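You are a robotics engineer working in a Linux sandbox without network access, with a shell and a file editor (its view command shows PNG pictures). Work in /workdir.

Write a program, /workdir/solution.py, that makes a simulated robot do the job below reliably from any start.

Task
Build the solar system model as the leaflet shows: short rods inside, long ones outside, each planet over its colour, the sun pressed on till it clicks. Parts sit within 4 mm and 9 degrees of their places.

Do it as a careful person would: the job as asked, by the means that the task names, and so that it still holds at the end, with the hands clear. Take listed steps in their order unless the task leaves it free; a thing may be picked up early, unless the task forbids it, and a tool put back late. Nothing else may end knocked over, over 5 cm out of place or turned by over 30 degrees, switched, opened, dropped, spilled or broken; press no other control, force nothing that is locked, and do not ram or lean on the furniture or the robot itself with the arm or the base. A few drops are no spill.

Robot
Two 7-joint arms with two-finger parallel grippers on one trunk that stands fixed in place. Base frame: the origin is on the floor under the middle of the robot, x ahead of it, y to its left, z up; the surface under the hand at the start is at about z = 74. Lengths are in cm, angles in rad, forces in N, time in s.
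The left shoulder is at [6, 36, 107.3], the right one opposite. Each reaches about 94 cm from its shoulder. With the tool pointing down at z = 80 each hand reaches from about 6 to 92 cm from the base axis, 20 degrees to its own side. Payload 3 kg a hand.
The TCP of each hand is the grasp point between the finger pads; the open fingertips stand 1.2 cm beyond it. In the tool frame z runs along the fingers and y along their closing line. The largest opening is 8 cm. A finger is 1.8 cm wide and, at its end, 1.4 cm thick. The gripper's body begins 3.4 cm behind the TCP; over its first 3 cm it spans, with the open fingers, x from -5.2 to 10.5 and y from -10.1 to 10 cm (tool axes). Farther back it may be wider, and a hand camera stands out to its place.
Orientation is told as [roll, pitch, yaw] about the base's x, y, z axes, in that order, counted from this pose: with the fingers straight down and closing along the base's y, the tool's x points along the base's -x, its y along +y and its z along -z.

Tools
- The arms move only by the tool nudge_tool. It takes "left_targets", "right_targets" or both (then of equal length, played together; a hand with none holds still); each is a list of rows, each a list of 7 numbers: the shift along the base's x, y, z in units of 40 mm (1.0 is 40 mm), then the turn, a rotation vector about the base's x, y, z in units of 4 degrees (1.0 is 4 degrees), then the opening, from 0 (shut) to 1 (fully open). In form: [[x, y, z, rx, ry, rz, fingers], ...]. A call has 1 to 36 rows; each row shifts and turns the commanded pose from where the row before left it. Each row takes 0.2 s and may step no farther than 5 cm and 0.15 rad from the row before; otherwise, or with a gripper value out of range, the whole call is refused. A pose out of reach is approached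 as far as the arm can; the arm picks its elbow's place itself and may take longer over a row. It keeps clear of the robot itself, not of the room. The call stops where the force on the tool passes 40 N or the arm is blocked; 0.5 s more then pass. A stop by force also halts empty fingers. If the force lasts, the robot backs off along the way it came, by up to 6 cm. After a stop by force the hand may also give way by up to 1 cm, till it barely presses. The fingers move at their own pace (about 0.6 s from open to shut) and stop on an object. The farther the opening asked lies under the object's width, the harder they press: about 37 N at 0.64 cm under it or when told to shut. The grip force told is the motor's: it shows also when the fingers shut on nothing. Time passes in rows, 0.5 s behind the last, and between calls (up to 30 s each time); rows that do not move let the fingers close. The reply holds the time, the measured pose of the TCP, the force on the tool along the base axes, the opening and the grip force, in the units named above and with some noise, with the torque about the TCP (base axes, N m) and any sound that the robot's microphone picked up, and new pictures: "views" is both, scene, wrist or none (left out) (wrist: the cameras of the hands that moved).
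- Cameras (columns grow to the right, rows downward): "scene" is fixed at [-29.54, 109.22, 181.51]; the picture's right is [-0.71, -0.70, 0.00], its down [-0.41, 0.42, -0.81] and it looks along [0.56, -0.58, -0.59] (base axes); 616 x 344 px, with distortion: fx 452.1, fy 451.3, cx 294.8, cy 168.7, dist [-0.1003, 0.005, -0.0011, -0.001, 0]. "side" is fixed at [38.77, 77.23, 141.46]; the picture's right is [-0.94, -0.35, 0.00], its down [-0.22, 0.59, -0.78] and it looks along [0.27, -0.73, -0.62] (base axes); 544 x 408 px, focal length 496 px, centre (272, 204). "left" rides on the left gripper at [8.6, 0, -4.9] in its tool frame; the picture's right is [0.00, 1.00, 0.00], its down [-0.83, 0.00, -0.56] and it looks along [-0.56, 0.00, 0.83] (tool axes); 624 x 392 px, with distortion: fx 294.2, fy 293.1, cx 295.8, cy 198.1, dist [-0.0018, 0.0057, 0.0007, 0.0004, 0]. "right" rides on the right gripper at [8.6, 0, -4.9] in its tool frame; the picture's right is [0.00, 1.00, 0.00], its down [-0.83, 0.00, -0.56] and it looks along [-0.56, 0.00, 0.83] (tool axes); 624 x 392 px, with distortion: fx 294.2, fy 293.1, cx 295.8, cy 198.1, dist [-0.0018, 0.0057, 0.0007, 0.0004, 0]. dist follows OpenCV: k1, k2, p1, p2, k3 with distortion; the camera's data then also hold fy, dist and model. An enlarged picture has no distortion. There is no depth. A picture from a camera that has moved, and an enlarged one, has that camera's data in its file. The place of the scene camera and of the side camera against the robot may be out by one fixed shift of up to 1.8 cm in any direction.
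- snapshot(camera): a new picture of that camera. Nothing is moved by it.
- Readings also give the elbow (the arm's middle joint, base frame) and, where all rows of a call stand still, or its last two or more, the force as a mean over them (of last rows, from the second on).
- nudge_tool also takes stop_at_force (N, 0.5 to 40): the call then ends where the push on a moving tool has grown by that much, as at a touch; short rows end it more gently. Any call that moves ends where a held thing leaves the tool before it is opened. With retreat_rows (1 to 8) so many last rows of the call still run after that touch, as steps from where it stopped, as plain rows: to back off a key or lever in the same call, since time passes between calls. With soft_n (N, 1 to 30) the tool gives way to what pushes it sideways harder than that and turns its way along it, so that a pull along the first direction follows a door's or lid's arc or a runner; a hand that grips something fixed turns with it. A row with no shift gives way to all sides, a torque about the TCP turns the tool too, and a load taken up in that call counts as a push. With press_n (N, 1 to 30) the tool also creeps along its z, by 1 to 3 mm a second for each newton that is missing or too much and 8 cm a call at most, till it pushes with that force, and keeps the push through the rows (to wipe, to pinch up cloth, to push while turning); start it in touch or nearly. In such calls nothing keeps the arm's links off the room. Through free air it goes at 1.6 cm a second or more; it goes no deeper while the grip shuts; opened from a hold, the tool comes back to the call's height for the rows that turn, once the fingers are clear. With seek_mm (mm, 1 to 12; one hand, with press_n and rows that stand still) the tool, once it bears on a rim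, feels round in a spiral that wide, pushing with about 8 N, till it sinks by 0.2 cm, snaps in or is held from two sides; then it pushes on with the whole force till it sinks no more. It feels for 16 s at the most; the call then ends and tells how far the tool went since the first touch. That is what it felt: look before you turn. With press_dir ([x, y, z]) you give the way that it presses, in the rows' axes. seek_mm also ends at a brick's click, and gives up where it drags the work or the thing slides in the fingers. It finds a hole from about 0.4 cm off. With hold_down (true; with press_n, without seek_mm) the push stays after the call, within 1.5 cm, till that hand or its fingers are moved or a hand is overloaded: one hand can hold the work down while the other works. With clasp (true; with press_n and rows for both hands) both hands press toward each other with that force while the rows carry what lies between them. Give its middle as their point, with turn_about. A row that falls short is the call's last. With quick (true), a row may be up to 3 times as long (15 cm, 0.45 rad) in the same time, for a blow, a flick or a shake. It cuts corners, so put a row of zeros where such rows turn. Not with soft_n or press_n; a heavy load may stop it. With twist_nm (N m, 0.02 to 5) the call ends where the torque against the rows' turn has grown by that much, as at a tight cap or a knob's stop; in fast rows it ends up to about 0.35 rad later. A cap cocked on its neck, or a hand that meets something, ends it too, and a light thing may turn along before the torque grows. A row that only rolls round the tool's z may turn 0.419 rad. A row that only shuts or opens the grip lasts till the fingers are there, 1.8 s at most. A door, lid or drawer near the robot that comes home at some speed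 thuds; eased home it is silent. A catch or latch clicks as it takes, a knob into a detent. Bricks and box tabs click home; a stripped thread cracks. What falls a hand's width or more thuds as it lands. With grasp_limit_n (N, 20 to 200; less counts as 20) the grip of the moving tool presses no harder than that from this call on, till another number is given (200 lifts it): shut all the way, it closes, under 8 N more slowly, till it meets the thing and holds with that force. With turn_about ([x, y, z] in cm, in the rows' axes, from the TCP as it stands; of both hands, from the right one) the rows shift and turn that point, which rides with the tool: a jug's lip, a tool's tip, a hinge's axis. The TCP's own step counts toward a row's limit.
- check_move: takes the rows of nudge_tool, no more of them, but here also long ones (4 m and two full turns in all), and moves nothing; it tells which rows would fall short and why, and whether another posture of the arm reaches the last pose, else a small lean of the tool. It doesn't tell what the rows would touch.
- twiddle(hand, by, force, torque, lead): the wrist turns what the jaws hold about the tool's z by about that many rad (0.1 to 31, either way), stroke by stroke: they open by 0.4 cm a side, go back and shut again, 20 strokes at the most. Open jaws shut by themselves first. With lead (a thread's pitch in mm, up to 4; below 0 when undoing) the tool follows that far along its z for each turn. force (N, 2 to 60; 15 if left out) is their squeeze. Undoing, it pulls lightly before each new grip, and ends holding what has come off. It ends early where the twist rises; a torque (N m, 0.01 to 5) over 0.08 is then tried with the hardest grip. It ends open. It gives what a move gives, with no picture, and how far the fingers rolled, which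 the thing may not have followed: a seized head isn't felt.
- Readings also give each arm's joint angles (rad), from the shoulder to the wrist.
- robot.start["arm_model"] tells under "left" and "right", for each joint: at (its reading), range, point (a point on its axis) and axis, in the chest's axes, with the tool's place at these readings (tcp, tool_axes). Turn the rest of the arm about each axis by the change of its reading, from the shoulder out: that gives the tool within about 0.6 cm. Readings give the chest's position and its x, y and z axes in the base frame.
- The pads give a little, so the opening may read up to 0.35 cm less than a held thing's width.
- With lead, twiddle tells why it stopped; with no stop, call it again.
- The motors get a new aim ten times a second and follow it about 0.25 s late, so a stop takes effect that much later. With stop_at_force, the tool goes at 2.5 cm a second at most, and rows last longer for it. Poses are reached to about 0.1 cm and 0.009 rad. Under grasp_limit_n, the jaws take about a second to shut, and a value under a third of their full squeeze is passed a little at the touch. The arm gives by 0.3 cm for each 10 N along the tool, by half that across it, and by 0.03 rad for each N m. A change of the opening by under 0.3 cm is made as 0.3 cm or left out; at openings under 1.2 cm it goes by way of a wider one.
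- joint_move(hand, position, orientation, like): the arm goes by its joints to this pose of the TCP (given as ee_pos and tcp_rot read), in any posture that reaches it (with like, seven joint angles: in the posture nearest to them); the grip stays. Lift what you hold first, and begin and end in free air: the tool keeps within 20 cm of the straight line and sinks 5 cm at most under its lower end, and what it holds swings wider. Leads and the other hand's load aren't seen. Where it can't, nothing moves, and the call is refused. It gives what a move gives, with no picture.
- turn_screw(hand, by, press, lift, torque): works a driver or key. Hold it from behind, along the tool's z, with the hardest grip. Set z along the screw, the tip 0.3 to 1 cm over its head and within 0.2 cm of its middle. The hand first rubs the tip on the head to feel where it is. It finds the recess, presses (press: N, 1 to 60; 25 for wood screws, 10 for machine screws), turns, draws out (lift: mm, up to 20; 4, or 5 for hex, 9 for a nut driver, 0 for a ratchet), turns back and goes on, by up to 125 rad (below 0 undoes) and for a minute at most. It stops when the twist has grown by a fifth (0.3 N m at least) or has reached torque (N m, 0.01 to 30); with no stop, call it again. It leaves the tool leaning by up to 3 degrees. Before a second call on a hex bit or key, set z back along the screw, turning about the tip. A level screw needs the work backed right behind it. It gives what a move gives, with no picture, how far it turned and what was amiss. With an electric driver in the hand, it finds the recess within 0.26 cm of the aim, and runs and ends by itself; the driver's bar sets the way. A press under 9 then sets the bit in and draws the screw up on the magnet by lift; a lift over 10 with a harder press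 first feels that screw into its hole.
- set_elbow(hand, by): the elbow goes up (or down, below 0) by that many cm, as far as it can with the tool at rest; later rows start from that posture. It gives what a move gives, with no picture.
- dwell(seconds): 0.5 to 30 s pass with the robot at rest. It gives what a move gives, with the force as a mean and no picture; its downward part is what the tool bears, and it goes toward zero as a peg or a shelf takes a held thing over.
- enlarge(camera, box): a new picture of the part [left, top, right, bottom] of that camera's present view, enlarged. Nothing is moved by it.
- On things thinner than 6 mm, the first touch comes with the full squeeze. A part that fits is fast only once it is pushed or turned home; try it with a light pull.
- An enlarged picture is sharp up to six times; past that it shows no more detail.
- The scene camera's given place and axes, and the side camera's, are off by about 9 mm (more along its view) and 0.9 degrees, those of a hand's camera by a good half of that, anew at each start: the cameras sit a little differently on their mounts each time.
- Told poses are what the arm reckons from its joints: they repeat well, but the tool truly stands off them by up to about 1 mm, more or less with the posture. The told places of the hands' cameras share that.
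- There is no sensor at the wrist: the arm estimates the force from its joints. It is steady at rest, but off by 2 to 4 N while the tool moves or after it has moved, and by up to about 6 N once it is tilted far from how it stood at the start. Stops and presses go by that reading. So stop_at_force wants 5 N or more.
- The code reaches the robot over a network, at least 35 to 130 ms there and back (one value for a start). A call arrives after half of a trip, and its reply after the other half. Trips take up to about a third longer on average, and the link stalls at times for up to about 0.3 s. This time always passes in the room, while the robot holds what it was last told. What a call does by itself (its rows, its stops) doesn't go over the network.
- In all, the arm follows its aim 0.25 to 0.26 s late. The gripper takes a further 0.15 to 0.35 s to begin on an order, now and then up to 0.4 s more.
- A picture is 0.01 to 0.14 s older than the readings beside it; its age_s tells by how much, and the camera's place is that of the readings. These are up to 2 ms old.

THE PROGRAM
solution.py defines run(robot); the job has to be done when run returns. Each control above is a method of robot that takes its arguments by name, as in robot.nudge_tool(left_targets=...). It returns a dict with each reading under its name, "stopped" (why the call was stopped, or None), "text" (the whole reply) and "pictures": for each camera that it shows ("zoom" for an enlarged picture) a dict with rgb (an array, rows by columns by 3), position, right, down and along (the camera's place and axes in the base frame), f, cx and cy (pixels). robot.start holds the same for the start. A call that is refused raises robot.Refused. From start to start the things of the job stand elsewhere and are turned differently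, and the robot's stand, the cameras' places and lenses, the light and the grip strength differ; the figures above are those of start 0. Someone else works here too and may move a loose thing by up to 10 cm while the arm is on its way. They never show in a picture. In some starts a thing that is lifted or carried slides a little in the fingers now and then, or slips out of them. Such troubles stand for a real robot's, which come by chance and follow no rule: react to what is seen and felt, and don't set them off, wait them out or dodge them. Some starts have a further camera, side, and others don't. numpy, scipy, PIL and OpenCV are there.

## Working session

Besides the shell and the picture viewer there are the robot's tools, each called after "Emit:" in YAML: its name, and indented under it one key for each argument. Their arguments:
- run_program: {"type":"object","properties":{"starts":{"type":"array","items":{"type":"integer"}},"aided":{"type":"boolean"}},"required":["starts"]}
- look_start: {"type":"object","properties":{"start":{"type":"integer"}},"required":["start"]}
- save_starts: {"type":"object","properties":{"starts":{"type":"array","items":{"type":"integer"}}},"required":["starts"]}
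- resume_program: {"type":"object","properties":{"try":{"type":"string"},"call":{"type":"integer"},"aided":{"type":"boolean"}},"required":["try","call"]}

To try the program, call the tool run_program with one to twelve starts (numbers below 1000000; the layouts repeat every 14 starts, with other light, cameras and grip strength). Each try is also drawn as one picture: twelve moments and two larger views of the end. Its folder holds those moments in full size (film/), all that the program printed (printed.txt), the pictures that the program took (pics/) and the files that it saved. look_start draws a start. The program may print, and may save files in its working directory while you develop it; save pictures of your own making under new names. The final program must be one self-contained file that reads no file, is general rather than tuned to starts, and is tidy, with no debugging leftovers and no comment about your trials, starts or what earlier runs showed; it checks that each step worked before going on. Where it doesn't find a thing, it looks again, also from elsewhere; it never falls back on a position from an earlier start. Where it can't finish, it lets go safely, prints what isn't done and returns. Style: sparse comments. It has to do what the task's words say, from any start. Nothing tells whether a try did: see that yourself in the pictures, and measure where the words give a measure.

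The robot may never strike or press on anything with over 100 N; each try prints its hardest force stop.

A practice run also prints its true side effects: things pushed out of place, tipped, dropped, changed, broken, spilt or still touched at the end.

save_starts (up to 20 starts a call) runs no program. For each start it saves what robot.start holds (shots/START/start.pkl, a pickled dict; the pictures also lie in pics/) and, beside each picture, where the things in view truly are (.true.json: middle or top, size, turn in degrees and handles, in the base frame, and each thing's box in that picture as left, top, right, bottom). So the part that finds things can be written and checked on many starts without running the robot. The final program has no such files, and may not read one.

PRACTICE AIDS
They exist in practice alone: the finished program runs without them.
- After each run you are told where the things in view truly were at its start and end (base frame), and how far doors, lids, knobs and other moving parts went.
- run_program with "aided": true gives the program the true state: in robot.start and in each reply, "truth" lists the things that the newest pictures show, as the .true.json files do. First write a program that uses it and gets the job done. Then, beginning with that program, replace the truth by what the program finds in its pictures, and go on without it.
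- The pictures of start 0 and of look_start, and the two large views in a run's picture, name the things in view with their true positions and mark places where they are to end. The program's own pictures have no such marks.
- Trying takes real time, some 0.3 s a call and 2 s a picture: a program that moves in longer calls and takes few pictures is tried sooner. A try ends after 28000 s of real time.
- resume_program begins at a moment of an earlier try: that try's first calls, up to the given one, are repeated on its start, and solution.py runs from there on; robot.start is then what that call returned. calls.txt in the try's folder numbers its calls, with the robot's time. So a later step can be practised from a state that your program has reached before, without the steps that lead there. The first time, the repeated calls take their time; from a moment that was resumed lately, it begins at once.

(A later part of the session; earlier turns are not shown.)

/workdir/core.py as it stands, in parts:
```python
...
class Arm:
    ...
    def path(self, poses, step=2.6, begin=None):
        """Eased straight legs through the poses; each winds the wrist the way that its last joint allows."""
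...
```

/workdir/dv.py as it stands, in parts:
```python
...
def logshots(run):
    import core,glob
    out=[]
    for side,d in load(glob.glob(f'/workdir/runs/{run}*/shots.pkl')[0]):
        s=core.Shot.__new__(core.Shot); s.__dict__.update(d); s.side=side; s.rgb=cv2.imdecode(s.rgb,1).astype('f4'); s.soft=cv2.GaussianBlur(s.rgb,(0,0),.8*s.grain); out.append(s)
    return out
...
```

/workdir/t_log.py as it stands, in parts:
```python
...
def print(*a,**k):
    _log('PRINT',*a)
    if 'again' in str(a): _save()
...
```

Emit:
run_program:
  starts: [99,100,101,102,103,104,105,106,107,108,109,110]

```text
start 99: the program ran to its end; ended at 832 s after 511 calls; force stops 0; side effects: none; picture: runs/039_start99/film.png
truly, at the start (base frame, cm): model base middle [78.5, 6.0, 79.2], turned -90.0 degrees; short rod middle [68.5, 44.5, 77.3], turned -90.0 degrees; grey planet middle [72.2, 39.8, 75.6], turned -142.0 degrees; short rod middle [68.5, 38.7, 77.3], turned -90.0 degrees; yellow planet middle [86.3, 33.4, 75.9], turned -53.0 degrees; short rod middle [68.5, 32.9, 77.3], turned -90.0 degrees; blue and green planet middle [58.0, 23.6, 75.5], turned 164.0 degrees; short rod middle [68.5, 27.1, 77.3], turned -90.0 degrees; red planet middle [59.5, 32.9, 75.1], turned -64.0 degrees; long rod middle [68.5, -14.5, 79.1], turned -90.0 degrees; striped brown planet middle [73.7, -17.5, 77.1], turned -122.0 degrees; long rod middle [68.5, -20.3, 79.1], turned -90.0 degrees; ringed planet middle [85.7, -32.6, 76.5], turned 63.0 degrees; long rod middle [68.5, -26.1, 79.1], turned -90.0 degrees; teal planet middle [85.5, -15.0, 76.4], turned -90.0 degrees; long rod middle [68.5, -31.9, 79.1], turned -90.0 degrees
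truly, at the end (base frame, cm): model base middle [78.5, 6.0, 79.2], turned -90.0 degrees; short rod middle [73.3, 6.0, 79.1], turned -22.0 degrees; grey planet middle [73.3, 6.0, 81.6], turned -179.0 degrees; short rod middle [77.8, 13.6, 79.1], turned -30.0 degrees; yellow planet middle [83.2, 1.7, 81.6], turned -60.0 degrees; short rod middle [73.1, -1.0, 79.1], turned -128.0 degrees; blue and green planet middle [77.8, 13.5, 81.6], turned -169.0 degrees; short rod middle [83.2, 1.7, 79.1], turned -36.0 degrees; red planet middle [73.1, -1.0, 81.6], turned -38.0 degrees; long rod middle [84.8, 18.2, 80.9], turned -68.0 degrees; striped brown planet middle [88.6, 7.7, 85.9], turned -137.0 degrees; long rod middle [88.5, 7.8, 80.9], turned -83.0 degrees; ringed planet middle [69.0, 12.1, 85.3], turned 55.0 degrees; long rod middle [81.7, -6.0, 80.9], turned -46.0 degrees; teal planet middle [81.7, -6.0, 85.2], turned -76.0 degrees; long rod middle [69.0, 12.1, 80.9], turned -87.0 degrees
cpu 48 done 17

start 100: the program ran to its end; ended at 1029 s after 565 calls; force stops 0; side effects: none; picture: runs/039_start100/film.png
truly, at the start (base frame, cm): model base middle [78.5, -9.0, 79.2], turned -90.0 degrees; short rod middle [68.5, 29.5, 77.3], turned -90.0 degrees; grey planet middle [73.5, 16.1, 75.6], turned -94.0 degrees; short rod middle [68.5, 23.7, 77.3], turned -90.0 degrees; yellow planet middle [59.0, 6.9, 75.3], turned -67.0 degrees; short rod middle [68.5, 17.9, 77.3], turned -90.0 degrees; blue and green planet middle [73.3, 10.0, 76.1], turned 107.0 degrees; short rod middle [68.5, 12.1, 77.3], turned -90.0 degrees; red planet middle [76.3, 21.3, 75.7], turned 126.0 degrees; long rod middle [68.5, -29.5, 79.1], turned -90.0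 degrees; striped brown planet middle [73.3, -32.9, 77.1], turned -10.0 degrees; long rod middle [68.5, -35.3, 79.1], turned -90.0 degrees; ringed planet middle [82.3, -47.8, 76.5], turned 84.0 degrees; long rod middle [68.5, -41.1, 79.1], turned -90.0 degrees; teal planet middle [85.5, -30.0, 76.4], turned -90.0 degrees; long rod middle [68.5, -46.9, 79.1], turned -90.0 degrees
truly, at the end (base frame, cm): model base middle [78.5, -9.0, 79.2], turned -90.0 degrees; short rod middle [73.3, -9.0, 79.1], turned -160.0 degrees; grey planet middle [73.3, -8.9, 81.6], turned -65.0 degrees; short rod middle [77.8, -1.4, 79.1], turned 0.0 degrees; yellow planet middle [83.2, -13.3, 81.6], turned -126.0 degrees; short rod middle [73.2, -16.0, 79.1], turned -45.0 degrees; blue and green planet middle [77.8, -1.4, 81.6], turned 81.0 degrees; short rod middle [83.2, -13.3, 79.1], turned -112.0 degrees; red planet middle [73.1, -16.0, 81.6], turned 74.0 degrees; long rod middle [84.8, 3.2, 80.9], turned 8.0 degrees; striped brown planet middle [88.5, -7.2, 85.9], turned 4.0 degrees; long rod middle [88.4, -7.2, 80.9], turned -32.0 degrees; ringed planet middle [69.0, -3.0, 85.3], turned 76.0 degrees; long rod middle [81.8, -21.1, 80.9], turned -55.0 degrees; teal planet middle [81.8, -21.0, 85.2], turned -67.0 degrees; long rod middle [69.0, -2.9, 80.9], turned -75.0 degrees
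cpu 74 done 17

start 101: the program ran to its end; ended at 1809 s after 942 calls; force stops 0; side effects: none; picture: runs/039_start101/film.png
truly, at the start (base frame, cm): model base middle [78.5, 1.0, 79.2], turned -90.0 degrees; short rod middle [68.5, 39.5, 77.3], turned -90.0 degrees; grey planet middle [62.8, 20.5, 75.6], turned 14.0 degrees; short rod middle [68.5, 33.7, 77.3], turned -90.0 degrees; yellow planet middle [82.4, 20.8, 75.9], turned 32.0 degrees; short rod middle [68.5, 27.9, 77.3], turned -90.0 degrees; blue and green planet middle [73.6, 28.9, 76.1], turned -114.0 degrees; short rod middle [68.5, 22.1, 77.3], turned -90.0 degrees; red planet middle [84.2, 32.4, 75.7], turned 100.0 degrees; long rod middle [68.5, -19.5, 79.1], turned -90.0 degrees; striped brown planet middle [79.6, -18.8, 77.1], turned -84.0 degrees; long rod middle [68.5, -25.3, 79.1], turned -90.0 degrees; ringed planet middle [85.6, -43.4, 75.9], turned -113.0 degrees; long rod middle [68.5, -31.1, 79.1], turned -90.0 degrees; teal planet middle [86.3, -25.4, 76.4], turned -67.0 degrees; long rod middle [68.5, -36.9, 79.1], turned -90.0 degrees
truly, at the end (base frame, cm): model base middle [78.5, 1.0, 79.2], turned -90.0 degrees; short rod middle [68.5, 39.5, 77.3], turned -90.0 degrees; grey planet middle [64.8, 20.5, 75.6], turned -9.0 degrees; short rod middle [68.5, 33.7, 77.3], turned -90.0 degrees; yellow planet middle [82.4, 20.8, 75.9], turned 32.0 degrees; short rod middle [68.5, 27.9, 77.3], turned -90.0 degrees; blue and green planet middle [73.6, 28.9, 76.1], turned -114.0 degrees; short rod middle [68.0, 21.0, 77.3], turned -27.0 degrees; red planet middle [84.2, 32.4, 75.7], turned 100.0 degrees; long rod middle [68.5, -19.5, 79.1],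 turned -90.0 degrees; striped brown planet middle [79.6, -18.8, 77.1], turned -84.0 degrees; long rod middle [68.5, -25.3, 79.1], turned -90.0 degrees; ringed planet middle [85.6, -43.4, 75.9], turned -113.0 degrees; long rod middle [68.5, -31.1, 79.1], turned -90.0 degrees; teal planet middle [86.3, -25.4, 76.4], turned -67.0 degrees; long rod middle [68.5, -36.9, 79.1], turned -90.0 degrees
cpu 145 done 1

start 102: the program ran to its end; ended at 986 s after 598 calls; force stops 0; side effects: none; picture: runs/039_start102/film.png
truly, at the start (base frame, cm): model base middle [78.5, 11.0, 79.2], turned -90.0 degrees; short rod middle [68.5, 49.5, 77.3], turned -90.0 degrees; grey planet middle [85.7, 48.3, 75.6], turned -149.0 degrees; short rod middle [68.5, 43.7, 77.3], turned -90.0 degrees; yellow planet middle [72.8, 44.8, 75.9], turned 65.0 degrees; short rod middle [68.5, 37.9, 77.3], turned -90.0 degrees; blue and green planet middle [59.4, 44.2, 75.5], turned 54.0 degrees; short rod middle [68.5, 32.1, 77.3], turned -90.0 degrees; red planet middle [78.7, 47.1, 75.7], turned 76.0 degrees; long rod middle [68.5, -9.5, 79.1], turned -90.0 degrees; striped brown planet middle [59.1, -23.4, 76.5], turned -63.0 degrees; long rod middle [68.5, -15.3, 79.1], turned -90.0 degrees; ringed planet middle [74.3, -32.9, 75.9], turned -147.0 degrees; long rod middle [68.5, -21.1, 79.1], turned -90.0 degrees; teal planet middle [84.7, -8.1, 76.4], turned -45.0 degrees; long rod middle [68.5, -26.9, 79.1], turned -90.0 degrees
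truly, at the end (base frame, cm): model base middle [78.5, 11.0, 79.2], turned -90.0 degrees; short rod middle [73.3, 11.0, 79.1], turned -22.0 degrees; grey planet middle [73.3, 11.0, 81.6], turned -167.0 degrees; short rod middle [77.8, 18.6, 79.1], turned -30.0 degrees; yellow planet middle [83.2, 6.7, 81.6], turned 47.0 degrees; short rod middle [73.1, 4.0, 79.1], turned -100.0 degrees; blue and green planet middle [77.8, 18.6, 81.6], turned 99.0 degrees; short rod middle [83.2, 6.7, 79.1], turned -40.0 degrees; red planet middle [73.2, 4.1, 81.6], turned 91.0 degrees; long rod middle [84.8, 23.2, 80.9], turned -65.0 degrees; striped brown planet middle [88.6, 12.8, 85.9], turned -63.0 degrees; long rod middle [88.5, 12.8, 80.9], turned -105.0 degrees; ringed planet middle [69.0, 17.1, 85.3], turned -80.0 degrees; long rod middle [81.7, -1.1, 80.9], turned -41.0 degrees; teal planet middle [81.8, -1.0, 85.2], turned -29.0 degrees; long rod middle [69.0, 17.1, 80.9], turned -120.0 degrees
cpu 52 done 17

start 103: the program ran to its end; ended at 915 s after 530 calls; force stops 0; side effects: none; picture: runs/039_start103/film.png
truly, at the start (base frame, cm): model base middle [78.5, 1.0, 79.2], turned -90.0 degrees; short rod middle [68.5, 39.5, 77.3], turned -90.0 degrees; grey planet middle [57.9, 30.7, 75.0], turned 91.0 degrees; short rod middle [68.5, 33.7, 77.3], turned -90.0 degrees; yellow planet middle [56.6, 23.4, 75.3], turned -143.0 degrees; short rod middle [68.5, 27.9, 77.3], turned -90.0 degrees; blue and green planet middle [63.5, 20.4, 76.1], turned 101.0 degrees; short rod middle [68.5, 22.1, 77.3], turned -90.0 degrees; red planet middle [74.6, 36.4, 75.7], turned 11.0 degrees; long rod middle [68.5, -19.5, 79.1], turned -90.0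 degrees; striped brown planet middle [55.0, -27.7, 76.5], turned -108.0 degrees; long rod middle [68.5, -25.3, 79.1], turned -90.0 degrees; ringed planet middle [83.8, -46.6, 75.9], turned -14.0 degrees; long rod middle [68.5, -31.1, 79.1], turned -90.0 degrees; teal planet middle [85.5, -20.0, 76.4], turned -90.0 degrees; long rod middle [68.5, -36.9, 79.1], turned -90.0 degrees
truly, at the end (base frame, cm): model base middle [78.5, 1.0, 79.2], turned -90.0 degrees; short rod middle [73.3, 1.0, 79.1], turned -156.0 degrees; grey planet middle [73.3, 1.0, 81.6], turned 76.0 degrees; short rod middle [77.8, 8.6, 79.1], turned -16.0 degrees; yellow planet middle [83.2, -3.3, 81.6], turned -80.0 degrees; short rod middle [73.1, -5.9, 79.1], turned -143.0 degrees; blue and green planet middle [77.8, 8.6, 81.6], turned 124.0 degrees; red planet middle [73.1, -5.9, 81.6], turned -42.0 degrees; long rod middle [84.8, 13.2, 80.9], turned -46.0 degrees; striped brown planet middle [88.5, 2.9, 85.9], turned -8.0 degrees; long rod middle [88.5, 2.9, 80.9], turned -83.0 degrees; ringed planet middle [69.0, 7.1, 85.3], turned -14.0 degrees; long rod middle [81.8, -11.0, 80.9], turned -47.0 degrees; teal planet middle [81.8, -11.0, 85.2], turned -75.0 degrees; long rod middle [68.9, 7.1, 80.9], turned -67.0 degrees; dark blue planet middle [84.8, 13.2, 85.1], turned 152.0 degrees
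cpu 71 done 17

start 104: the program ran to its end; ended at 1223 s after 698 calls; force stops 0; side effects: none; picture: runs/039_start104/film.png
truly, at the start (base frame, cm): model base middle [78.5, -4.0, 79.2], turned -90.0 degrees; short rod middle [68.5, 34.5, 77.3], turned -90.0 degrees; grey planet middle [74.5, 33.2, 75.6], turned 84.0 degrees; short rod middle [68.5, 28.7, 77.3], turned -90.0 degrees; yellow planet middle [74.0, 25.5, 75.9], turned 34.0 degrees; short rod middle [68.5, 22.9, 77.3], turned -90.0 degrees; blue and green planet middle [58.4, 23.3, 75.5], turned 171.0 degrees; short rod middle [68.5, 17.1, 77.3], turned -90.0 degrees; red planet middle [83.8, 26.0, 75.7], turned 116.0 degrees; long rod middle [68.5, -24.5, 79.1], turned -90.0 degrees; striped brown planet middle [54.3, -26.0, 76.5], turned -177.0 degrees; long rod middle [68.5, -30.3, 79.1], turned -90.0 degrees; ringed planet middle [79.2, -44.2, 76.5], turned 165.0 degrees; long rod middle [68.5, -36.1, 79.1], turned -90.0 degrees; teal planet middle [85.5, -25.0, 76.4], turned -90.0 degrees; long rod middle [68.5, -41.9, 79.1], turned -90.0 degrees
truly, at the end (base frame, cm): model base middle [78.5, -4.0, 79.2], turned -90.0 degrees; short rod middle [73.3, -4.0, 79.1], turned -150.0 degrees; grey planet middle [73.3, -4.0, 81.6], turned 93.0 degrees; short rod middle [77.9, 3.6, 79.1], turned -14.0 degrees; yellow planet middle [83.2, -8.3, 81.6], turned -41.0 degrees; short rod middle [73.2, -10.9, 79.1], turned -143.0 degrees; blue and green planet middle [77.9, 3.6, 81.6], turned -136.0 degrees; short rod middle [83.3, -8.3, 79.1], turned -90.0 degrees; red planet middle [73.1, -10.9, 81.6], turned 122.0 degrees; long rod middle [84.9, 8.2, 80.9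], turned -112.0 degrees; striped brown planet middle [88.5, -2.2, 85.9], turned -127.0 degrees; long rod middle [88.5, -2.2, 80.9], turned 23.0 degrees; ringed planet middle [69.0, 2.1, 85.3], turned 173.0 degrees; long rod middle [81.8, -16.0, 80.9], turned -55.0 degrees; teal planet middle [81.8, -16.1, 85.2], turned -67.0 degrees; long rod middle [69.0, 2.1, 80.9], turned -67.0 degrees
cpu 86 done 17

start 105: the program ran to its end; ended at 1193 s after 668 calls; force stops 0; side effects: none; picture: runs/039_start105/film.png
truly, at the start (base frame, cm): model base middle [78.5, 1.0, 79.2], turned -90.0 degrees; short rod middle [68.5, 39.5, 77.3], turned -90.0 degrees; grey planet middle [76.2, 34.5, 75.6], turned 51.0 degrees; short rod middle [68.5, 33.7, 77.3], turned -90.0 degrees; yellow planet middle [72.6, 19.2, 75.9], turned 70.0 degrees; short rod middle [68.5, 27.9, 77.3], turned -90.0 degrees; blue and green planet middle [81.9, 32.3, 76.1], turned -111.0 degrees; short rod middle [68.5, 22.1, 77.3], turned -90.0 degrees; red planet middle [58.3, 34.9, 75.1], turned 152.0 degrees; long rod middle [68.5, -19.5, 79.1], turned -90.0 degrees; striped brown planet middle [73.6, -19.2, 77.1], turned -157.0 degrees; long rod middle [68.5, -25.3, 79.1], turned -90.0 degrees; ringed planet middle [62.9, -39.3, 76.5], turned 150.0 degrees; long rod middle [68.5, -31.1, 79.1], turned -90.0 degrees; teal planet middle [85.5, -20.0, 76.4], turned -90.0 degrees; long rod middle [68.5, -36.9, 79.1], turned -90.0 degrees
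truly, at the end (base frame, cm): model base middle [78.5, 1.0, 79.2], turned -90.0 degrees; short rod middle [73.3, 1.0, 79.1], turned -160.0 degrees; grey planet middle [73.4, 1.0, 81.6], turned -69.0 degrees; short rod middle [77.8, 8.6, 79.1], turned -15.0 degrees; yellow planet middle [83.2, -3.3, 81.6], turned 148.0 degrees; short rod middle [73.2, -6.0, 79.1], turned -150.0 degrees; blue and green planet middle [77.8, 8.6, 81.6], turned -141.0 degrees; short rod middle [83.2, -3.3, 79.1], turned -23.0 degrees; red planet middle [73.2, -6.0, 81.6], turned -101.0 degrees; long rod middle [84.8, 13.2, 80.9], turned -48.0 degrees; striped brown planet middle [88.5, 2.8, 85.9], turned -172.0 degrees; long rod middle [88.5, 2.8, 80.9], turned -82.0 degrees; ringed planet middle [68.9, 7.1, 85.3], turned 81.0 degrees; long rod middle [81.8, -11.0, 80.9], turned -50.0 degrees; teal planet middle [81.7, -11.1, 85.2], turned -75.0 degrees; long rod middle [69.0, 7.1, 80.9], turned -76.0 degrees
cpu 114 done 17

start 106: the program ran to its end; ended at 913 s after 522 calls; force stops 0; side effects: none; picture: runs/039_start106/film.png
truly, at the start (base frame, cm): model base middle [78.5, -4.0, 79.2], turned -90.0 degrees; short rod middle [68.5, 34.5, 77.3], turned -90.0 degrees; grey planet middle [59.5, 25.5, 75.0], turned -71.0 degrees; short rod middle [68.5, 28.7, 77.3], turned -90.0 degrees; yellow planet middle [76.1, 31.9, 75.9], turned -96.0 degrees; short rod middle [68.5, 22.9, 77.3], turned -90.0 degrees; blue and green planet middle [63.1, 31.5, 76.1], turned -85.0 degrees; short rod middle [68.5, 17.1, 77.3], turned -90.0 degrees; red planet middle [58.9, 15.5, 75.1], turned -163.0 degrees; long rod middle [68.5, -24.5, 79.1], turned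 -90.0 degrees; striped brown planet middle [77.0, -25.0, 77.1], turned -90.0 degrees; long rod middle [68.5, -30.3, 79.1], turned -90.0 degrees; ringed planet middle [72.3, -48.4, 75.9], turned 16.0 degrees; long rod middle [68.5, -36.1, 79.1], turned -90.0 degrees; teal planet middle [85.5, -25.0, 76.4], turned -90.0 degrees; long rod middle [68.5, -41.9, 79.1], turned -90.0 degrees
truly, at the end (base frame, cm): model base middle [78.5, -4.0, 79.2], turned -90.0 degrees; short rod middle [73.3, -4.0, 79.1], turned -142.0 degrees; grey planet middle [73.4, -4.0, 81.6], turned -101.0 degrees; short rod middle [77.9, 3.6, 79.1], turned -14.0 degrees; yellow planet middle [83.2, -8.3, 81.6], turned -170.0 degrees; short rod middle [73.2, -10.9, 79.1], turned -150.0 degrees; blue and green planet middle [77.9, 3.6, 81.6], turned -18.0 degrees; short rod middle [83.2, -8.3, 79.1], turned -90.0 degrees; red planet middle [73.2, -11.0, 81.6], turned -162.0 degrees; long rod middle [84.9, 8.2, 80.9], turned -113.0 degrees; striped brown planet middle [88.5, -2.2, 85.9], turned -135.0 degrees; long rod middle [88.5, -2.2, 80.9], turned 22.0 degrees; ringed planet middle [69.0, 2.1, 85.3], turned 70.0 degrees; long rod middle [81.8, -16.0, 80.9], turned -55.0 degrees; teal planet middle [81.8, -16.0, 85.2], turned -67.0 degrees; long rod middle [69.0, 2.1, 80.9], turned -79.0 degrees
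cpu 54 done 17

start 107: the program ran to its end; ended at 878 s after 501 calls; force stops 0; side effects: none; picture: runs/039_start107/film.png
truly, at the start (base frame, cm): model base middle [78.5, -9.0, 79.2], turned -90.0 degrees; short rod middle [68.5, 29.5, 77.3], turned -90.0 degrees; grey planet middle [63.7, 10.0, 75.6], turned -90.0 degrees; short rod middle [68.5, 23.7, 77.3], turned -90.0 degrees; yellow planet middle [64.4, 22.7, 75.9], turned 155.0 degrees; short rod middle [68.5, 17.9, 77.3], turned -90.0 degrees; blue and green planet middle [58.6, 19.1, 75.5], turned -172.0 degrees; short rod middle [68.5, 12.1, 77.3], turned -90.0 degrees; red planet middle [74.2, 19.8, 75.7], turned 28.0 degrees; long rod middle [68.5, -29.5, 79.1], turned -90.0 degrees; striped brown planet middle [76.4, -35.4, 77.1], turned -126.0 degrees; long rod middle [68.5, -35.3, 79.1], turned -90.0 degrees; ringed planet middle [59.5, -49.1, 75.9], turned 138.0 degrees; long rod middle [68.5, -41.1, 79.1], turned -90.0 degrees; teal planet middle [85.5, -30.0, 76.4], turned -90.0 degrees; long rod middle [68.5, -46.9, 79.1], turned -90.0 degrees
truly, at the end (base frame, cm): model base middle [78.5, -9.0, 79.2], turned -90.0 degrees; short rod middle [73.3, -8.9, 79.1], turned -160.0 degrees; grey planet middle [73.3, -8.9, 81.6], turned -74.0 degrees; short rod middle [77.8, -1.4, 79.1], turned 0.0 degrees; yellow planet middle [83.2, -13.3, 81.6], turned -107.0 degrees; short rod middle [73.1, -16.0, 79.1], turned -45.0 degrees; blue and green planet middle [77.9, -1.4, 81.6], turned 173.0 degrees; short rod middle [83.2, -13.3, 79.1], turned -99.0 degrees; red planet middle [73.1, -16.0, 81.6], turned -16.0 degrees; long rod middle [84.8, 3.2, 80.9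], turned 7.0 degrees; striped brown planet middle [88.5, -7.1, 85.9], turned -155.0 degrees; long rod middle [88.5, -7.2, 80.9], turned -22.0 degrees; ringed planet middle [68.9, -2.9, 85.3], turned 143.0 degrees; long rod middle [81.7, -21.0, 80.9], turned -56.0 degrees; teal planet middle [81.8, -21.0, 85.2], turned -68.0 degrees; long rod middle [68.9, -2.9, 80.9], turned -77.0 degrees
cpu 50 done 17

start 108: the program ran to its end; ended at 1071 s after 632 calls; force stops 0; side effects: none; picture: runs/039_start108/film.png
truly, at the start (base frame, cm): model base middle [78.5, 11.0, 79.2], turned -90.0 degrees; short rod middle [68.5, 49.5, 77.3], turned -90.0 degrees; grey planet middle [59.3, 29.0, 75.0], turned 177.0 degrees; short rod middle [68.5, 43.7, 77.3], turned -90.0 degrees; yellow planet middle [57.4, 40.4, 75.3], turned 23.0 degrees; short rod middle [68.5, 37.9, 77.3], turned -90.0 degrees; blue and green planet middle [73.3, 42.6, 76.1], turned 179.0 degrees; short rod middle [68.5, 32.1, 77.3], turned -90.0 degrees; red planet middle [62.7, 41.6, 75.7], turned 173.0 degrees; long rod middle [68.5, -9.5, 79.1], turned -90.0 degrees; striped brown planet middle [62.9, -23.1, 77.1], turned -35.0 degrees; long rod middle [68.5, -15.3, 79.1], turned -90.0 degrees; ringed planet middle [76.6, -37.3, 75.9], turned 77.0 degrees; long rod middle [68.5, -21.1, 79.1], turned -90.0 degrees; teal planet middle [84.5, -12.0, 76.4], turned 87.0 degrees; long rod middle [68.5, -26.9, 79.1], turned -90.0 degrees
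truly, at the end (base frame, cm): model base middle [78.5, 11.1, 79.2], turned -90.0 degrees; short rod middle [73.3, 11.0, 79.1], turned -161.0 degrees; grey planet middle [73.3, 11.0, 81.6], turned 139.0 degrees; yellow planet middle [83.3, 6.7, 81.6], turned 132.0 degrees; blue and green planet middle [77.8, 18.6, 81.6], turned -113.0 degrees; red planet middle [73.2, 4.1, 81.6], turned -163.0 degrees; long rod middle [84.9, 23.2, 80.9], turned -67.0 degrees; striped brown planet middle [88.4, 12.8, 85.9], turned 137.0 degrees; long rod middle [88.4, 12.8, 80.9], turned -83.0 degrees; ringed planet middle [69.0, 17.1, 85.3], turned 94.0 degrees; long rod middle [81.8, -1.0, 80.9], turned -87.0 degrees; teal planet middle [81.7, -1.0, 85.2], turned 94.0 degrees; long rod middle [69.0, 17.1, 80.9], turned -50.0 degrees; dark blue planet middle [84.9, 23.2, 85.1], turned -144.0 degrees; orange sun middle [78.5, 11.1, 84.7], turned -128.0 degrees
cpu 75 done 17

start 109: the program ran to its end; ended at 984 s after 538 calls; force stops 0; side effects: none; picture: runs/039_start109/film.png
truly, at the start (base frame, cm): model base middle [78.5, 11.0, 79.2], turned -90.0 degrees; short rod middle [68.5, 49.5, 77.3], turned -90.0 degrees; grey planet middle [58.9, 38.3, 75.0], turned -178.0 degrees; short rod middle [68.5, 43.7, 77.3], turned -90.0 degrees; yellow planet middle [58.3, 48.9, 75.3], turned -33.0 degrees; short rod middle [68.5, 37.9, 77.3], turned -90.0 degrees; blue and green planet middle [80.0, 35.7, 76.1], turned -168.0 degrees; short rod middle [68.5, 32.1, 77.3], turned -90.0 degrees; red planet middle [75.6, 47.6, 75.7], turned -71.0 degrees; long rod middle [68.5, -9.5, 79.1], turned -90.0 degrees; striped brown planet middle [77.1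, -14.0, 77.1], turned -21.0 degrees; long rod middle [68.5, -15.3, 79.1], turned -90.0 degrees; ringed planet middle [79.9, -29.3, 76.5], turned -74.0 degrees; long rod middle [68.5, -21.1, 79.1], turned -90.0 degrees; teal planet middle [85.5, -10.0, 76.4], turned -90.0 degrees; long rod middle [68.5, -26.9, 79.1], turned -90.0 degrees
truly, at the end (base frame, cm): model base middle [78.5, 11.0, 79.2], turned -90.0 degrees; grey planet middle [73.3, 11.0, 81.6], turned -91.0 degrees; yellow planet middle [83.2, 6.7, 81.6], turned -18.0 degrees; blue and green planet middle [77.8, 18.6, 81.6], turned -160.0 degrees; red planet middle [73.2, 4.0, 81.6], turned -54.0 degrees; long rod middle [84.9, 23.2, 80.9], turned -67.0 degrees; striped brown planet middle [88.5, 12.8, 85.9], turned -6.0 degrees; long rod middle [88.5, 12.8, 80.9], turned -83.0 degrees; ringed planet middle [69.0, 17.1, 85.3], turned -59.0 degrees; long rod middle [81.8, -1.1, 80.9], turned -40.0 degrees; teal planet middle [81.8, -1.1, 85.2], turned -85.0 degrees; long rod middle [69.0, 17.1, 80.9], turned -120.0 degrees; dark blue planet middle [84.9, 23.2, 85.1], turned 123.0 degrees; orange sun middle [78.5, 11.0, 84.7], turned -75.0 degrees
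cpu 93 done 17

start 110: the program ran to its end; ended at 873 s after 499 calls; force stops 0; side effects: none; picture: runs/039_start110/film.png
truly, at the start (base frame, cm): model base middle [78.5, -9.0, 79.2], turned -90.0 degrees; short rod middle [68.5, 29.5, 77.3], turned -90.0 degrees; grey planet middle [86.6, 27.8, 75.6], turned 111.0 degrees; short rod middle [68.5, 23.7, 77.3], turned -90.0 degrees; yellow planet middle [76.4, 19.0, 75.9], turned -6.0 degrees; short rod middle [68.5, 17.9, 77.3], turned -90.0 degrees; blue and green planet middle [77.0, 12.2, 76.1], turned -150.0 degrees; short rod middle [68.5, 12.1, 77.3], turned -90.0 degrees; red planet middle [58.6, 9.3, 75.1], turned -42.0 degrees; long rod middle [68.5, -29.5, 79.1], turned -90.0 degrees; striped brown planet middle [62.7, -32.6, 77.1], turned -174.0 degrees; long rod middle [68.5, -35.3, 79.1], turned -90.0 degrees; ringed planet middle [85.2, -52.6, 75.9], turned -85.0 degrees; long rod middle [68.5, -41.1, 79.1], turned -90.0 degrees; teal planet middle [83.6, -29.0, 76.4], turned -26.0 degrees; long rod middle [68.5, -46.9, 79.1], turned -90.0 degrees
truly, at the end (base frame, cm): model base middle [78.5, -9.0, 79.2], turned -90.0 degrees; short rod middle [73.3, -9.0, 79.1], turned -160.0 degrees; grey planet middle [73.3, -9.0, 81.6], turned 110.0 degrees; short rod middle [77.8, -1.4, 79.1], turned 0.0 degrees; yellow planet middle [83.3, -13.3, 81.6], turned -35.0 degrees; short rod middle [73.2, -16.0, 79.1], turned -45.0 degrees; blue and green planet middle [77.9, -1.4, 81.6], turned 157.0 degrees; short rod middle [83.3, -13.3, 79.1], turned -98.0 degrees; red planet middle [73.2, -16.0, 81.6], turned -27.0 degrees; long rod middle [84.8, 3.2, 80.9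], turned 7.0 degrees; striped brown planet middle [88.4, -7.3, 85.9], turned 43.0 degrees; long rod middle [88.4, -7.2, 80.9], turned -23.0 degrees; ringed planet middle [69.0, -2.9, 85.3], turned -31.0 degrees; long rod middle [81.8, -21.1, 80.9], turned -55.0 degrees; teal planet middle [81.8, -21.1, 85.2], turned -64.0 degrees; long rod middle [69.0, -2.9, 80.9], turned -78.0 degrees
cpu 50 done 17
```

```bash
cd /workdir; for r in runs/039_start*; do echo "== $r"; grep "PRINT\|RESEAT\|CRASH\|UNWIND\|BLOCKER\|SEARCH" $r/log.txt | cut -c1-130 | head -14; done
```

```text
== runs/039_start100
[1009s #545]   RESEAT Jupiter
[1029s #565] PRINT the model is built
== runs/039_start101
[160s #100] PRINT a short rod slipped from the fingers; trying again
[184s #112]   SEARCH a short rod [75.19, 9.26, 76.71] [0.41, 0.91, 0.0]
[336s #191] PRINT a short rod is not where it was; trying again
[485s #279]   SEARCH a short rod [64.4, 20.5, 74.91] [-1.0, -0.01, 0.0]
[519s #293] PRINT the fingers shut to 0.0 cm on a short rod; trying again
[566s #308] PRINT a short rod is not where it was; trying again
[617s #339]   SEARCH a short rod [62.93, 40.23, 74.69] [-0.01, 1.0, 0.03]
[633s #343] PRINT a short rod is not where it was; trying again
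[779s #434]   SEARCH a short rod [73.08, -5.87, 80.56] [0.0, 0.0, 1.0]
[798s #446] PRINT the fingers shut to 0.0 cm on a short rod; trying again
[811s #453] PRINT a short rod is not where it was; trying again
[819s #459]   SEARCH a short rod [73.16, -5.85, 80.56] [0.0, 0.0, 1.0]
[837s #469] PRINT the fingers shut to 0.0 cm on a short rod; trying again
[848s #476] PRINT a short rod is not where it was; trying again
== runs/039_start102
[193s #123] PRINT a short rod slipped from the fingers; trying again
[215s #136]   SEARCH a short rod [72.06, 11.85, 79.05] [0.0, 0.0, 1.0]
[402s #252] PRINT the left hand fell short; trying again
[436s #275]   SEARCH a short rod [83.2, 6.66, 79.05] [0.0, 0.0, 1.0]
[817s #490]   RESEAT Jupiter
[986s #598] PRINT the model is built
== runs/039_start103
[915s #530] PRINT the model is built
== runs/039_start104
[300s #174] PRINT Mercury is not where it was; trying again
[307s #180]   SEARCH Mercury [64.98, 30.6, 75.34] [0.0, 0.0, 1.0]
[852s #471]   RESEAT Jupiter
[1064s #599]   RESEAT Jupiter
[1092s #617]   RESEAT Jupiter
[1203s #677]   RESEAT Jupiter
[1223s #698] PRINT the model is built
== runs/039_start105
[88s #62]   SEARCH Mars [58.29, 34.94, 75.17] [-0.0, -0.0, -1.0]
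[351s #207] PRINT Mercury slipped from the fingers; trying again
[358s #213]   SEARCH Mercury [74.35, 36.79, 75.64] [-0.31, 0.56, -0.77]
[941s #521] PRINT Saturn slipped from the fingers; trying again
[947s #527]   SEARCH Saturn [63.24, -37.6, 76.54] [-0.55, -0.25, 0.8]
[1010s #557] PRINT the fingers do not get down to Saturn; trying again
[1043s #572] PRINT the fingers do not get down to Saturn; trying again
[1193s #668] PRINT the model is built
== runs/039_start106
[913s #522] PRINT the model is built
== runs/039_start107
[327s #179] PRINT Mercury is not where it was; trying again
[341s #187]   SEARCH Mercury [65.07, 1.94, 75.31] [0.0, 0.0, 1.0]
[878s #501] PRINT the model is built
== runs/039_start108
[389s #232] PRINT the left hand fell short; trying again
[424s #255]   SEARCH a short rod [83.26, 6.76, 79.06] [0.0, 0.0, 1.0]
[722s #430] PRINT Jupiter has turned in the fingers; trying again
[824s #486]   RESEAT Jupiter
[841s #501]   RESEAT Jupiter
[853s #510] PRINT Saturn is not where it was; trying again
[860s #516]   SEARCH Saturn [81.59, -39.49, 75.71] [0.0, 0.0, 1.0]
[1070s #632] PRINT the model is built
== runs/039_start109
[296s #177] PRINT Mercury is not where it was; trying again
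[304s #183]   SEARCH Mercury [55.25, 34.31, 74.99] [-0.0, -0.0, -1.0]
[984s #538] PRINT the model is built
== runs/039_start110
[872s #499] PRINT the model is built
== runs/039_start99
[669s #407]   RESEAT Jupiter
[832s #511] PRINT the model is built
```

```bash
cd /workdir; grep -v "standing_rod\|measure_holder" runs/039_start101/log.txt | cut -c1-210 | head -90
```

```text
[20s #12]     fit_base [97.54, 73.81, 73.9, 1.95] 0.00
[20s #12]     fit_base [79.16, 7.47, 76.49, 1.51] 0.11
[20s #12]     fit_base [78.55, 1.15, 76.17, 0.0] 0.77
[20s #12]     fit_base [78.46, 1.1, 76.25, 0.0] 0.76
[20s #12]     fit_base [78.5, 1.11, 76.29, -0.0] 0.75
[38s #23]     fit_base [34.17, -36.05, 73.9, -3.14] 0.00
[38s #23]     fit_base [49.19, -19.35, 78.9, -0.99] 0.00
[38s #23]     fit_base [78.5, 0.99, 76.31, -0.0] 0.71
[38s #23]     fit_base [78.43, 1.04, 76.28, -0.0] 0.75
[38s #23]     fit_base [78.41, 0.99, 76.23, -0.0] 0.76
[72s #50] SURVEY [78.55, 1.05, 76.31, 0.0] ['[0.02, 0.03, -0.0]', '[-0.02, -0.03, 0.0]'] 15 []
[78s #55]     measure_ball the sun [-0.09, -0.01, -0.06] 0.98
[78s #55]     axis_of None
[78s #56] PLAN the sun [84.47, -33.56, 77.21] tilt 0 right pin None [78.55, 1.05, 83.81] 60/25 23/25 early 0.00 cost 7.2
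[93s #61]     measure_ball the sun [-0.04, -0.01, 0.0] 0.96
[93s #61]     axis_of None
[104s #68]   took 5.6 [0.02, -0.0, 0.3] [0.42, -0.0, -0.91]
[117s #73]     measure_ball the sun [0.0, 0.01, -0.02] 0.83
[117s #73]     roll_of 1.2 0.46
[117s #73]     axis_of None
[117s #73]   held [0.02, -0.01, 0.32] [0.42, -0.0, -0.91]
[117s #74]     fit_base [78.51, 1.03, 76.31, -0.0] 0.81
[117s #74]   sight [-0.03, 0.01, -0.01]
[124s #77]     call right [78.36, 0.9, 84.91] [1.1, -3.0, 2.4] 5.6 
[132s #84]     call right [78.36, 0.95, 84.79] [-1.9, -1.1, 21.4] 5.6 heard: snap
[137s #88]     measure_ball the sun [-0.0, -0.02, 0.04] 0.99
[137s #88]     axis_of None
[137s #88]   seated the sun [-0.02, -0.02, 0.0] 0 
[137s #89] PLAN a short rod [68.55, 22.13, 77.26] tilt 0 right socket 1 [83.28, -3.27, 77.81] 23/35 82/35 early 0.15 cost 6.8
[144s #92]     measure_rod [0.03, 0.04, 0.0] tilt 0.0 0.68
[154s #97]   took 0.68 [-1.13, 0.01, 1.92] [0.58, -0.0, -0.82]
[160s #100]     call right [75.67, 9.52, 90.53] [0.1, -2.9, 0.6] 0.0 heard: thud | stopped in row 23 (right hand): the held thing left the tool; the 
[160s #100] PRINT a short rod slipped from the fingers; trying again
[175s #106]     loose_poses [(np.float64(0.89), '[75.15, 9.25, 76.71]', '[0.42, 0.91, 0.0]'), (np.float64(0.43), '[93.75, -5.75, 74.91]', '[0.04, 1.0, 0.0]'), (np.float64(0.39), '[74.75, 7.85, 79.06]', '[0.0, 0
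[178s #109]     measure_rod [0.01, 0.04, 0.0] tilt 0.8 0.78
[184s #112]     measure_rod [-0.01, -0.01, 0.11] tilt 0.0 0.69
[184s #112]   SEARCH a short rod [75.19, 9.26, 76.71] [0.41, 0.91, 0.0]
[184s #113] PLAN a short rod [75.19, 9.26, 76.71] tilt 90 left flat None [75.05, 22.05, 74.51] -112/20 150/20 early 0.00 cost 28.7
[199s #116]     measure_rod [-0.03, -0.04, 0.0] tilt 0.1 0.79
[208s #121]   took 0.61 [-2.16, 0.0, 0.52] [0.94, -0.0, 0.34]
[214s #123]   sight [0.0, -0.0, 0.0]
[217s #125]     call left [73.48, 22.98, 76.13] [1.9, -1.6, 1.5] 0.61 
[225s #130]     measure_rod [0.03, -0.12, 0.0] tilt 1.2 0.72
[234s #134]     measure_rod [-0.13, 0.07, -0.16] tilt 6.7 0.54
[234s #135] PLAN a short rod [74.97, 22.06, 74.43] tilt 83 left holder None [68.55, 22.13, 76.51] 150/-10 75/70 early 0.15 cost 22.6
[253s #138]     measure_rod [0.19, 0.09, -0.01] tilt 6.2 0.56
[262s #143]   took 0.64 [-1.7, -0.0, 1.9] [0.96, 0.0, -0.28]
[268s #146]   sight [0.0, -0.0, 0.0]
[273s #149]     call left [68.26, 20.82, 81.31] [-0.3, -0.6, 0.8] 0.64 stopped in row 7 (left hand): the force on the tool changed by as much as was as
[279s #153]     call left [68.39, 20.8, 81.31] [-1.8, -1.7, 0.4] 0.64 stopped in row 7 (left hand): the force on the tool changed by as much as was as
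[284s #157]     call left [68.2, 20.99, 81.28] [-0.1, -2.2, 1.0] 0.64 stopped in row 8 (left hand): the force on the tool changed by as much as was as
[291s #162]     call left [68.11, 20.79, 81.3] [-0.1, -2.1, 0.5] 0.64 stopped in row 8 (left hand): the force on the tool changed by as much as was as
[298s #167]     call left [68.28, 20.65, 81.31] [-0.9, -0.4, 0.3] 0.64 stopped in row 8 (left hand): the force on the tool changed by as much as was as
[303s #170]     call left [68.55, 20.8, 81.3] [0.4, -1.3, -0.4] 0.64 stopped in row 9 (left hand): the force on the tool changed by as much as was as
[308s #174]     call left [68.43, 21.05, 81.32] [-0.1, -0.9, 0.2] 0.64 stopped in row 8 (left hand): the force on the tool changed by as much as was as
[313s #177]     call left [68.2, 21.17, 81.3] [-2.4, -0.2, 0.7] 0.64 stopped in row 8 (left hand): the force on the tool changed by as much as was as
[319s #182]     call left [68.03, 20.99, 81.29] [-1.5, -2.7, 1.4] 0.64 stopped in row 8 (left hand): the force on the tool changed by as much as was as
[326s #186]     call left [67.93, 20.53, 79.56] [-1.8, -4.5, -0.3] 0.64 
[336s #191]     measure_rod [-0.44, -0.6, 0.0] tilt 0.0 0.26
[336s #191] PRINT a short rod is not where it was; trying again
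[341s #197]     loose_poses [(np.float64(0.48), '[63.15, 6.25, 74.91]', '[-0.04, 1.0, 0.0]')]
[345s #200]     measure_rod [1.05, 0.05, 0.0] tilt 2.8 0.26
[349s #203]     loose_poses [(np.float64(0.44), '[74.35, 26.45, 74.91]', '[0.77, 0.64, 0.0]')]
[353s #206]     measure_rod [-0.23, -0.04, 0.0] tilt 2.7 0.19
[356s #209]     loose_poses [(np.float64(0.48), '[93.55, -6.35, 74.91]', '[0.13, 0.99, 0.0]'), (np.float64(0.45), '[63.15, 6.45, 74.91]', '[-0.04, 1.0, 0.0]')]
[374s #216]     measure_rod [0.18, 1.07, 0.0] tilt 7.5 0.20
[385s #221]     measure_rod [1.0, -0.27, 0.0] tilt 2.0 0.24
[393s #227]     measure_rod [-0.08, 0.14, 0.0] tilt 0.0 0.45
[397s #233]     measure_rod [-0.02, 0.17, 0.0] tilt 0.0 0.38
[414s #242]     loose_poses [(np.float64(0.42), '[63.15, -5.55, 74.91]', '[-0.04, 1.0, 0.0]')]
[432s #249]     measure_rod [-0.04, -0.03, 0.0] tilt 2.5 0.11
[442s #254]     loose_poses [(np.float64(0.37), '[93.95, -4.15, 74.91]', '[0.0, 1.0, 0.0]')]
[453s #259]     measure_rod [0.21, 0.18, 0.0] tilt 0.1 0.13
[463s #264]     loose_poses [(np.float64(0.4), '[66.95, 21.65, 77.26]', '[0.0, 0.0, 1.0]'), (np.float64(0.37), '[63.15, 7.65, 74.91]', '[0.04, 1.0, 0.0]')]
[470s #267]     measure_rod [0.61, -0.17, 0.0] tilt 0.0 0.26
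[472s #270]     measure_rod [0.88, -0.75, 0.0] tilt 11.1 0.20
[477s #273]     loose_poses [(np.float64(0.47), '[64.75, 20.65, 74.91]', '[-1.0, 0.09, 0.0]'), (np.float64(0.41), '[63.55, 7.65, 74.91]', '[0.04, 1.0, 0.0]')]
[481s #276]     measure_rod [-0.36, -0.42, 0.0] tilt 5.5 0.43
[485s #279]     measure_rod [-0.01, 0.0, -0.14] tilt 0.5 0.42
[485s #279]   SEARCH a short rod [64.4, 20.5, 74.91] [-1.0, -0.01, 0.0]
[501s #284] PLAN a short rod [64.4, 20.5, 74.91] tilt 90 right socket 1 [83.28, -3.27, 77.81] 0/45 -105/-45 early 0.15 cost 16.3
[508s #287]     measure_rod [0.01, 0.08, 0.0] tilt 1.1 0.36
[519s #293] PRINT the fingers shut to 0.0 cm on a short rod; trying again
[531s #298]     measure_rod [0.53, 1.15, 0.0] tilt 6.9 0.49
[534s #301]     measure_rod [0.16, -0.02, 0.8] tilt 5.2 0.47
[554s #304] PLAN a short rod [65.06, 21.99, 75.46] tilt 85 right socket 1 [83.28, -3.27, 77.81] -172/-30 82/55 early 0.90 cost 22.7
[566s #308]     measure_rod [-0.79, 0.22, 0.07] tilt 6.4 0.29
[566s #308] PRINT a short rod is not where it was; trying again
[584s #315]     loose_poses [(np.float64(0.38), '[63.15, 6.25, 74.91]', '[-0.04, 1.0, 0.0]'), (np.float64(0.35), '[80.35, 22.25, 77.26]', '[0.0, 0.0, 1.0]')]
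[588s #318]     measure_rod [-0.01, -1.56, 0.0] tilt 4.7 0.23
```

```bash
cd /workdir; python3 dv.py 039_start101 116,130,134,138,146,165,191,194,203,227,230,233 4 0.75; python3 - <<'EOF'
import sys; sys.path.insert(0,'/workdir')
import dv
print([s.n for s in dv.logshots('039_start101')][20:70])
EOF
```

```text
[73, 74, 88, 92, 106, 109, 112, 116, 130, 134, 138, 146, 191, 194, 197, 200, 203, 206, 209, 216, 221, 224, 227, 230, 233, 236, 239, 242, 249, 254, 259, 264, 267, 270, 273, 276, 279, 287, 298, 301, 308, 315, 318, 321, 324, 327, 330, 333, 336, 339]
```

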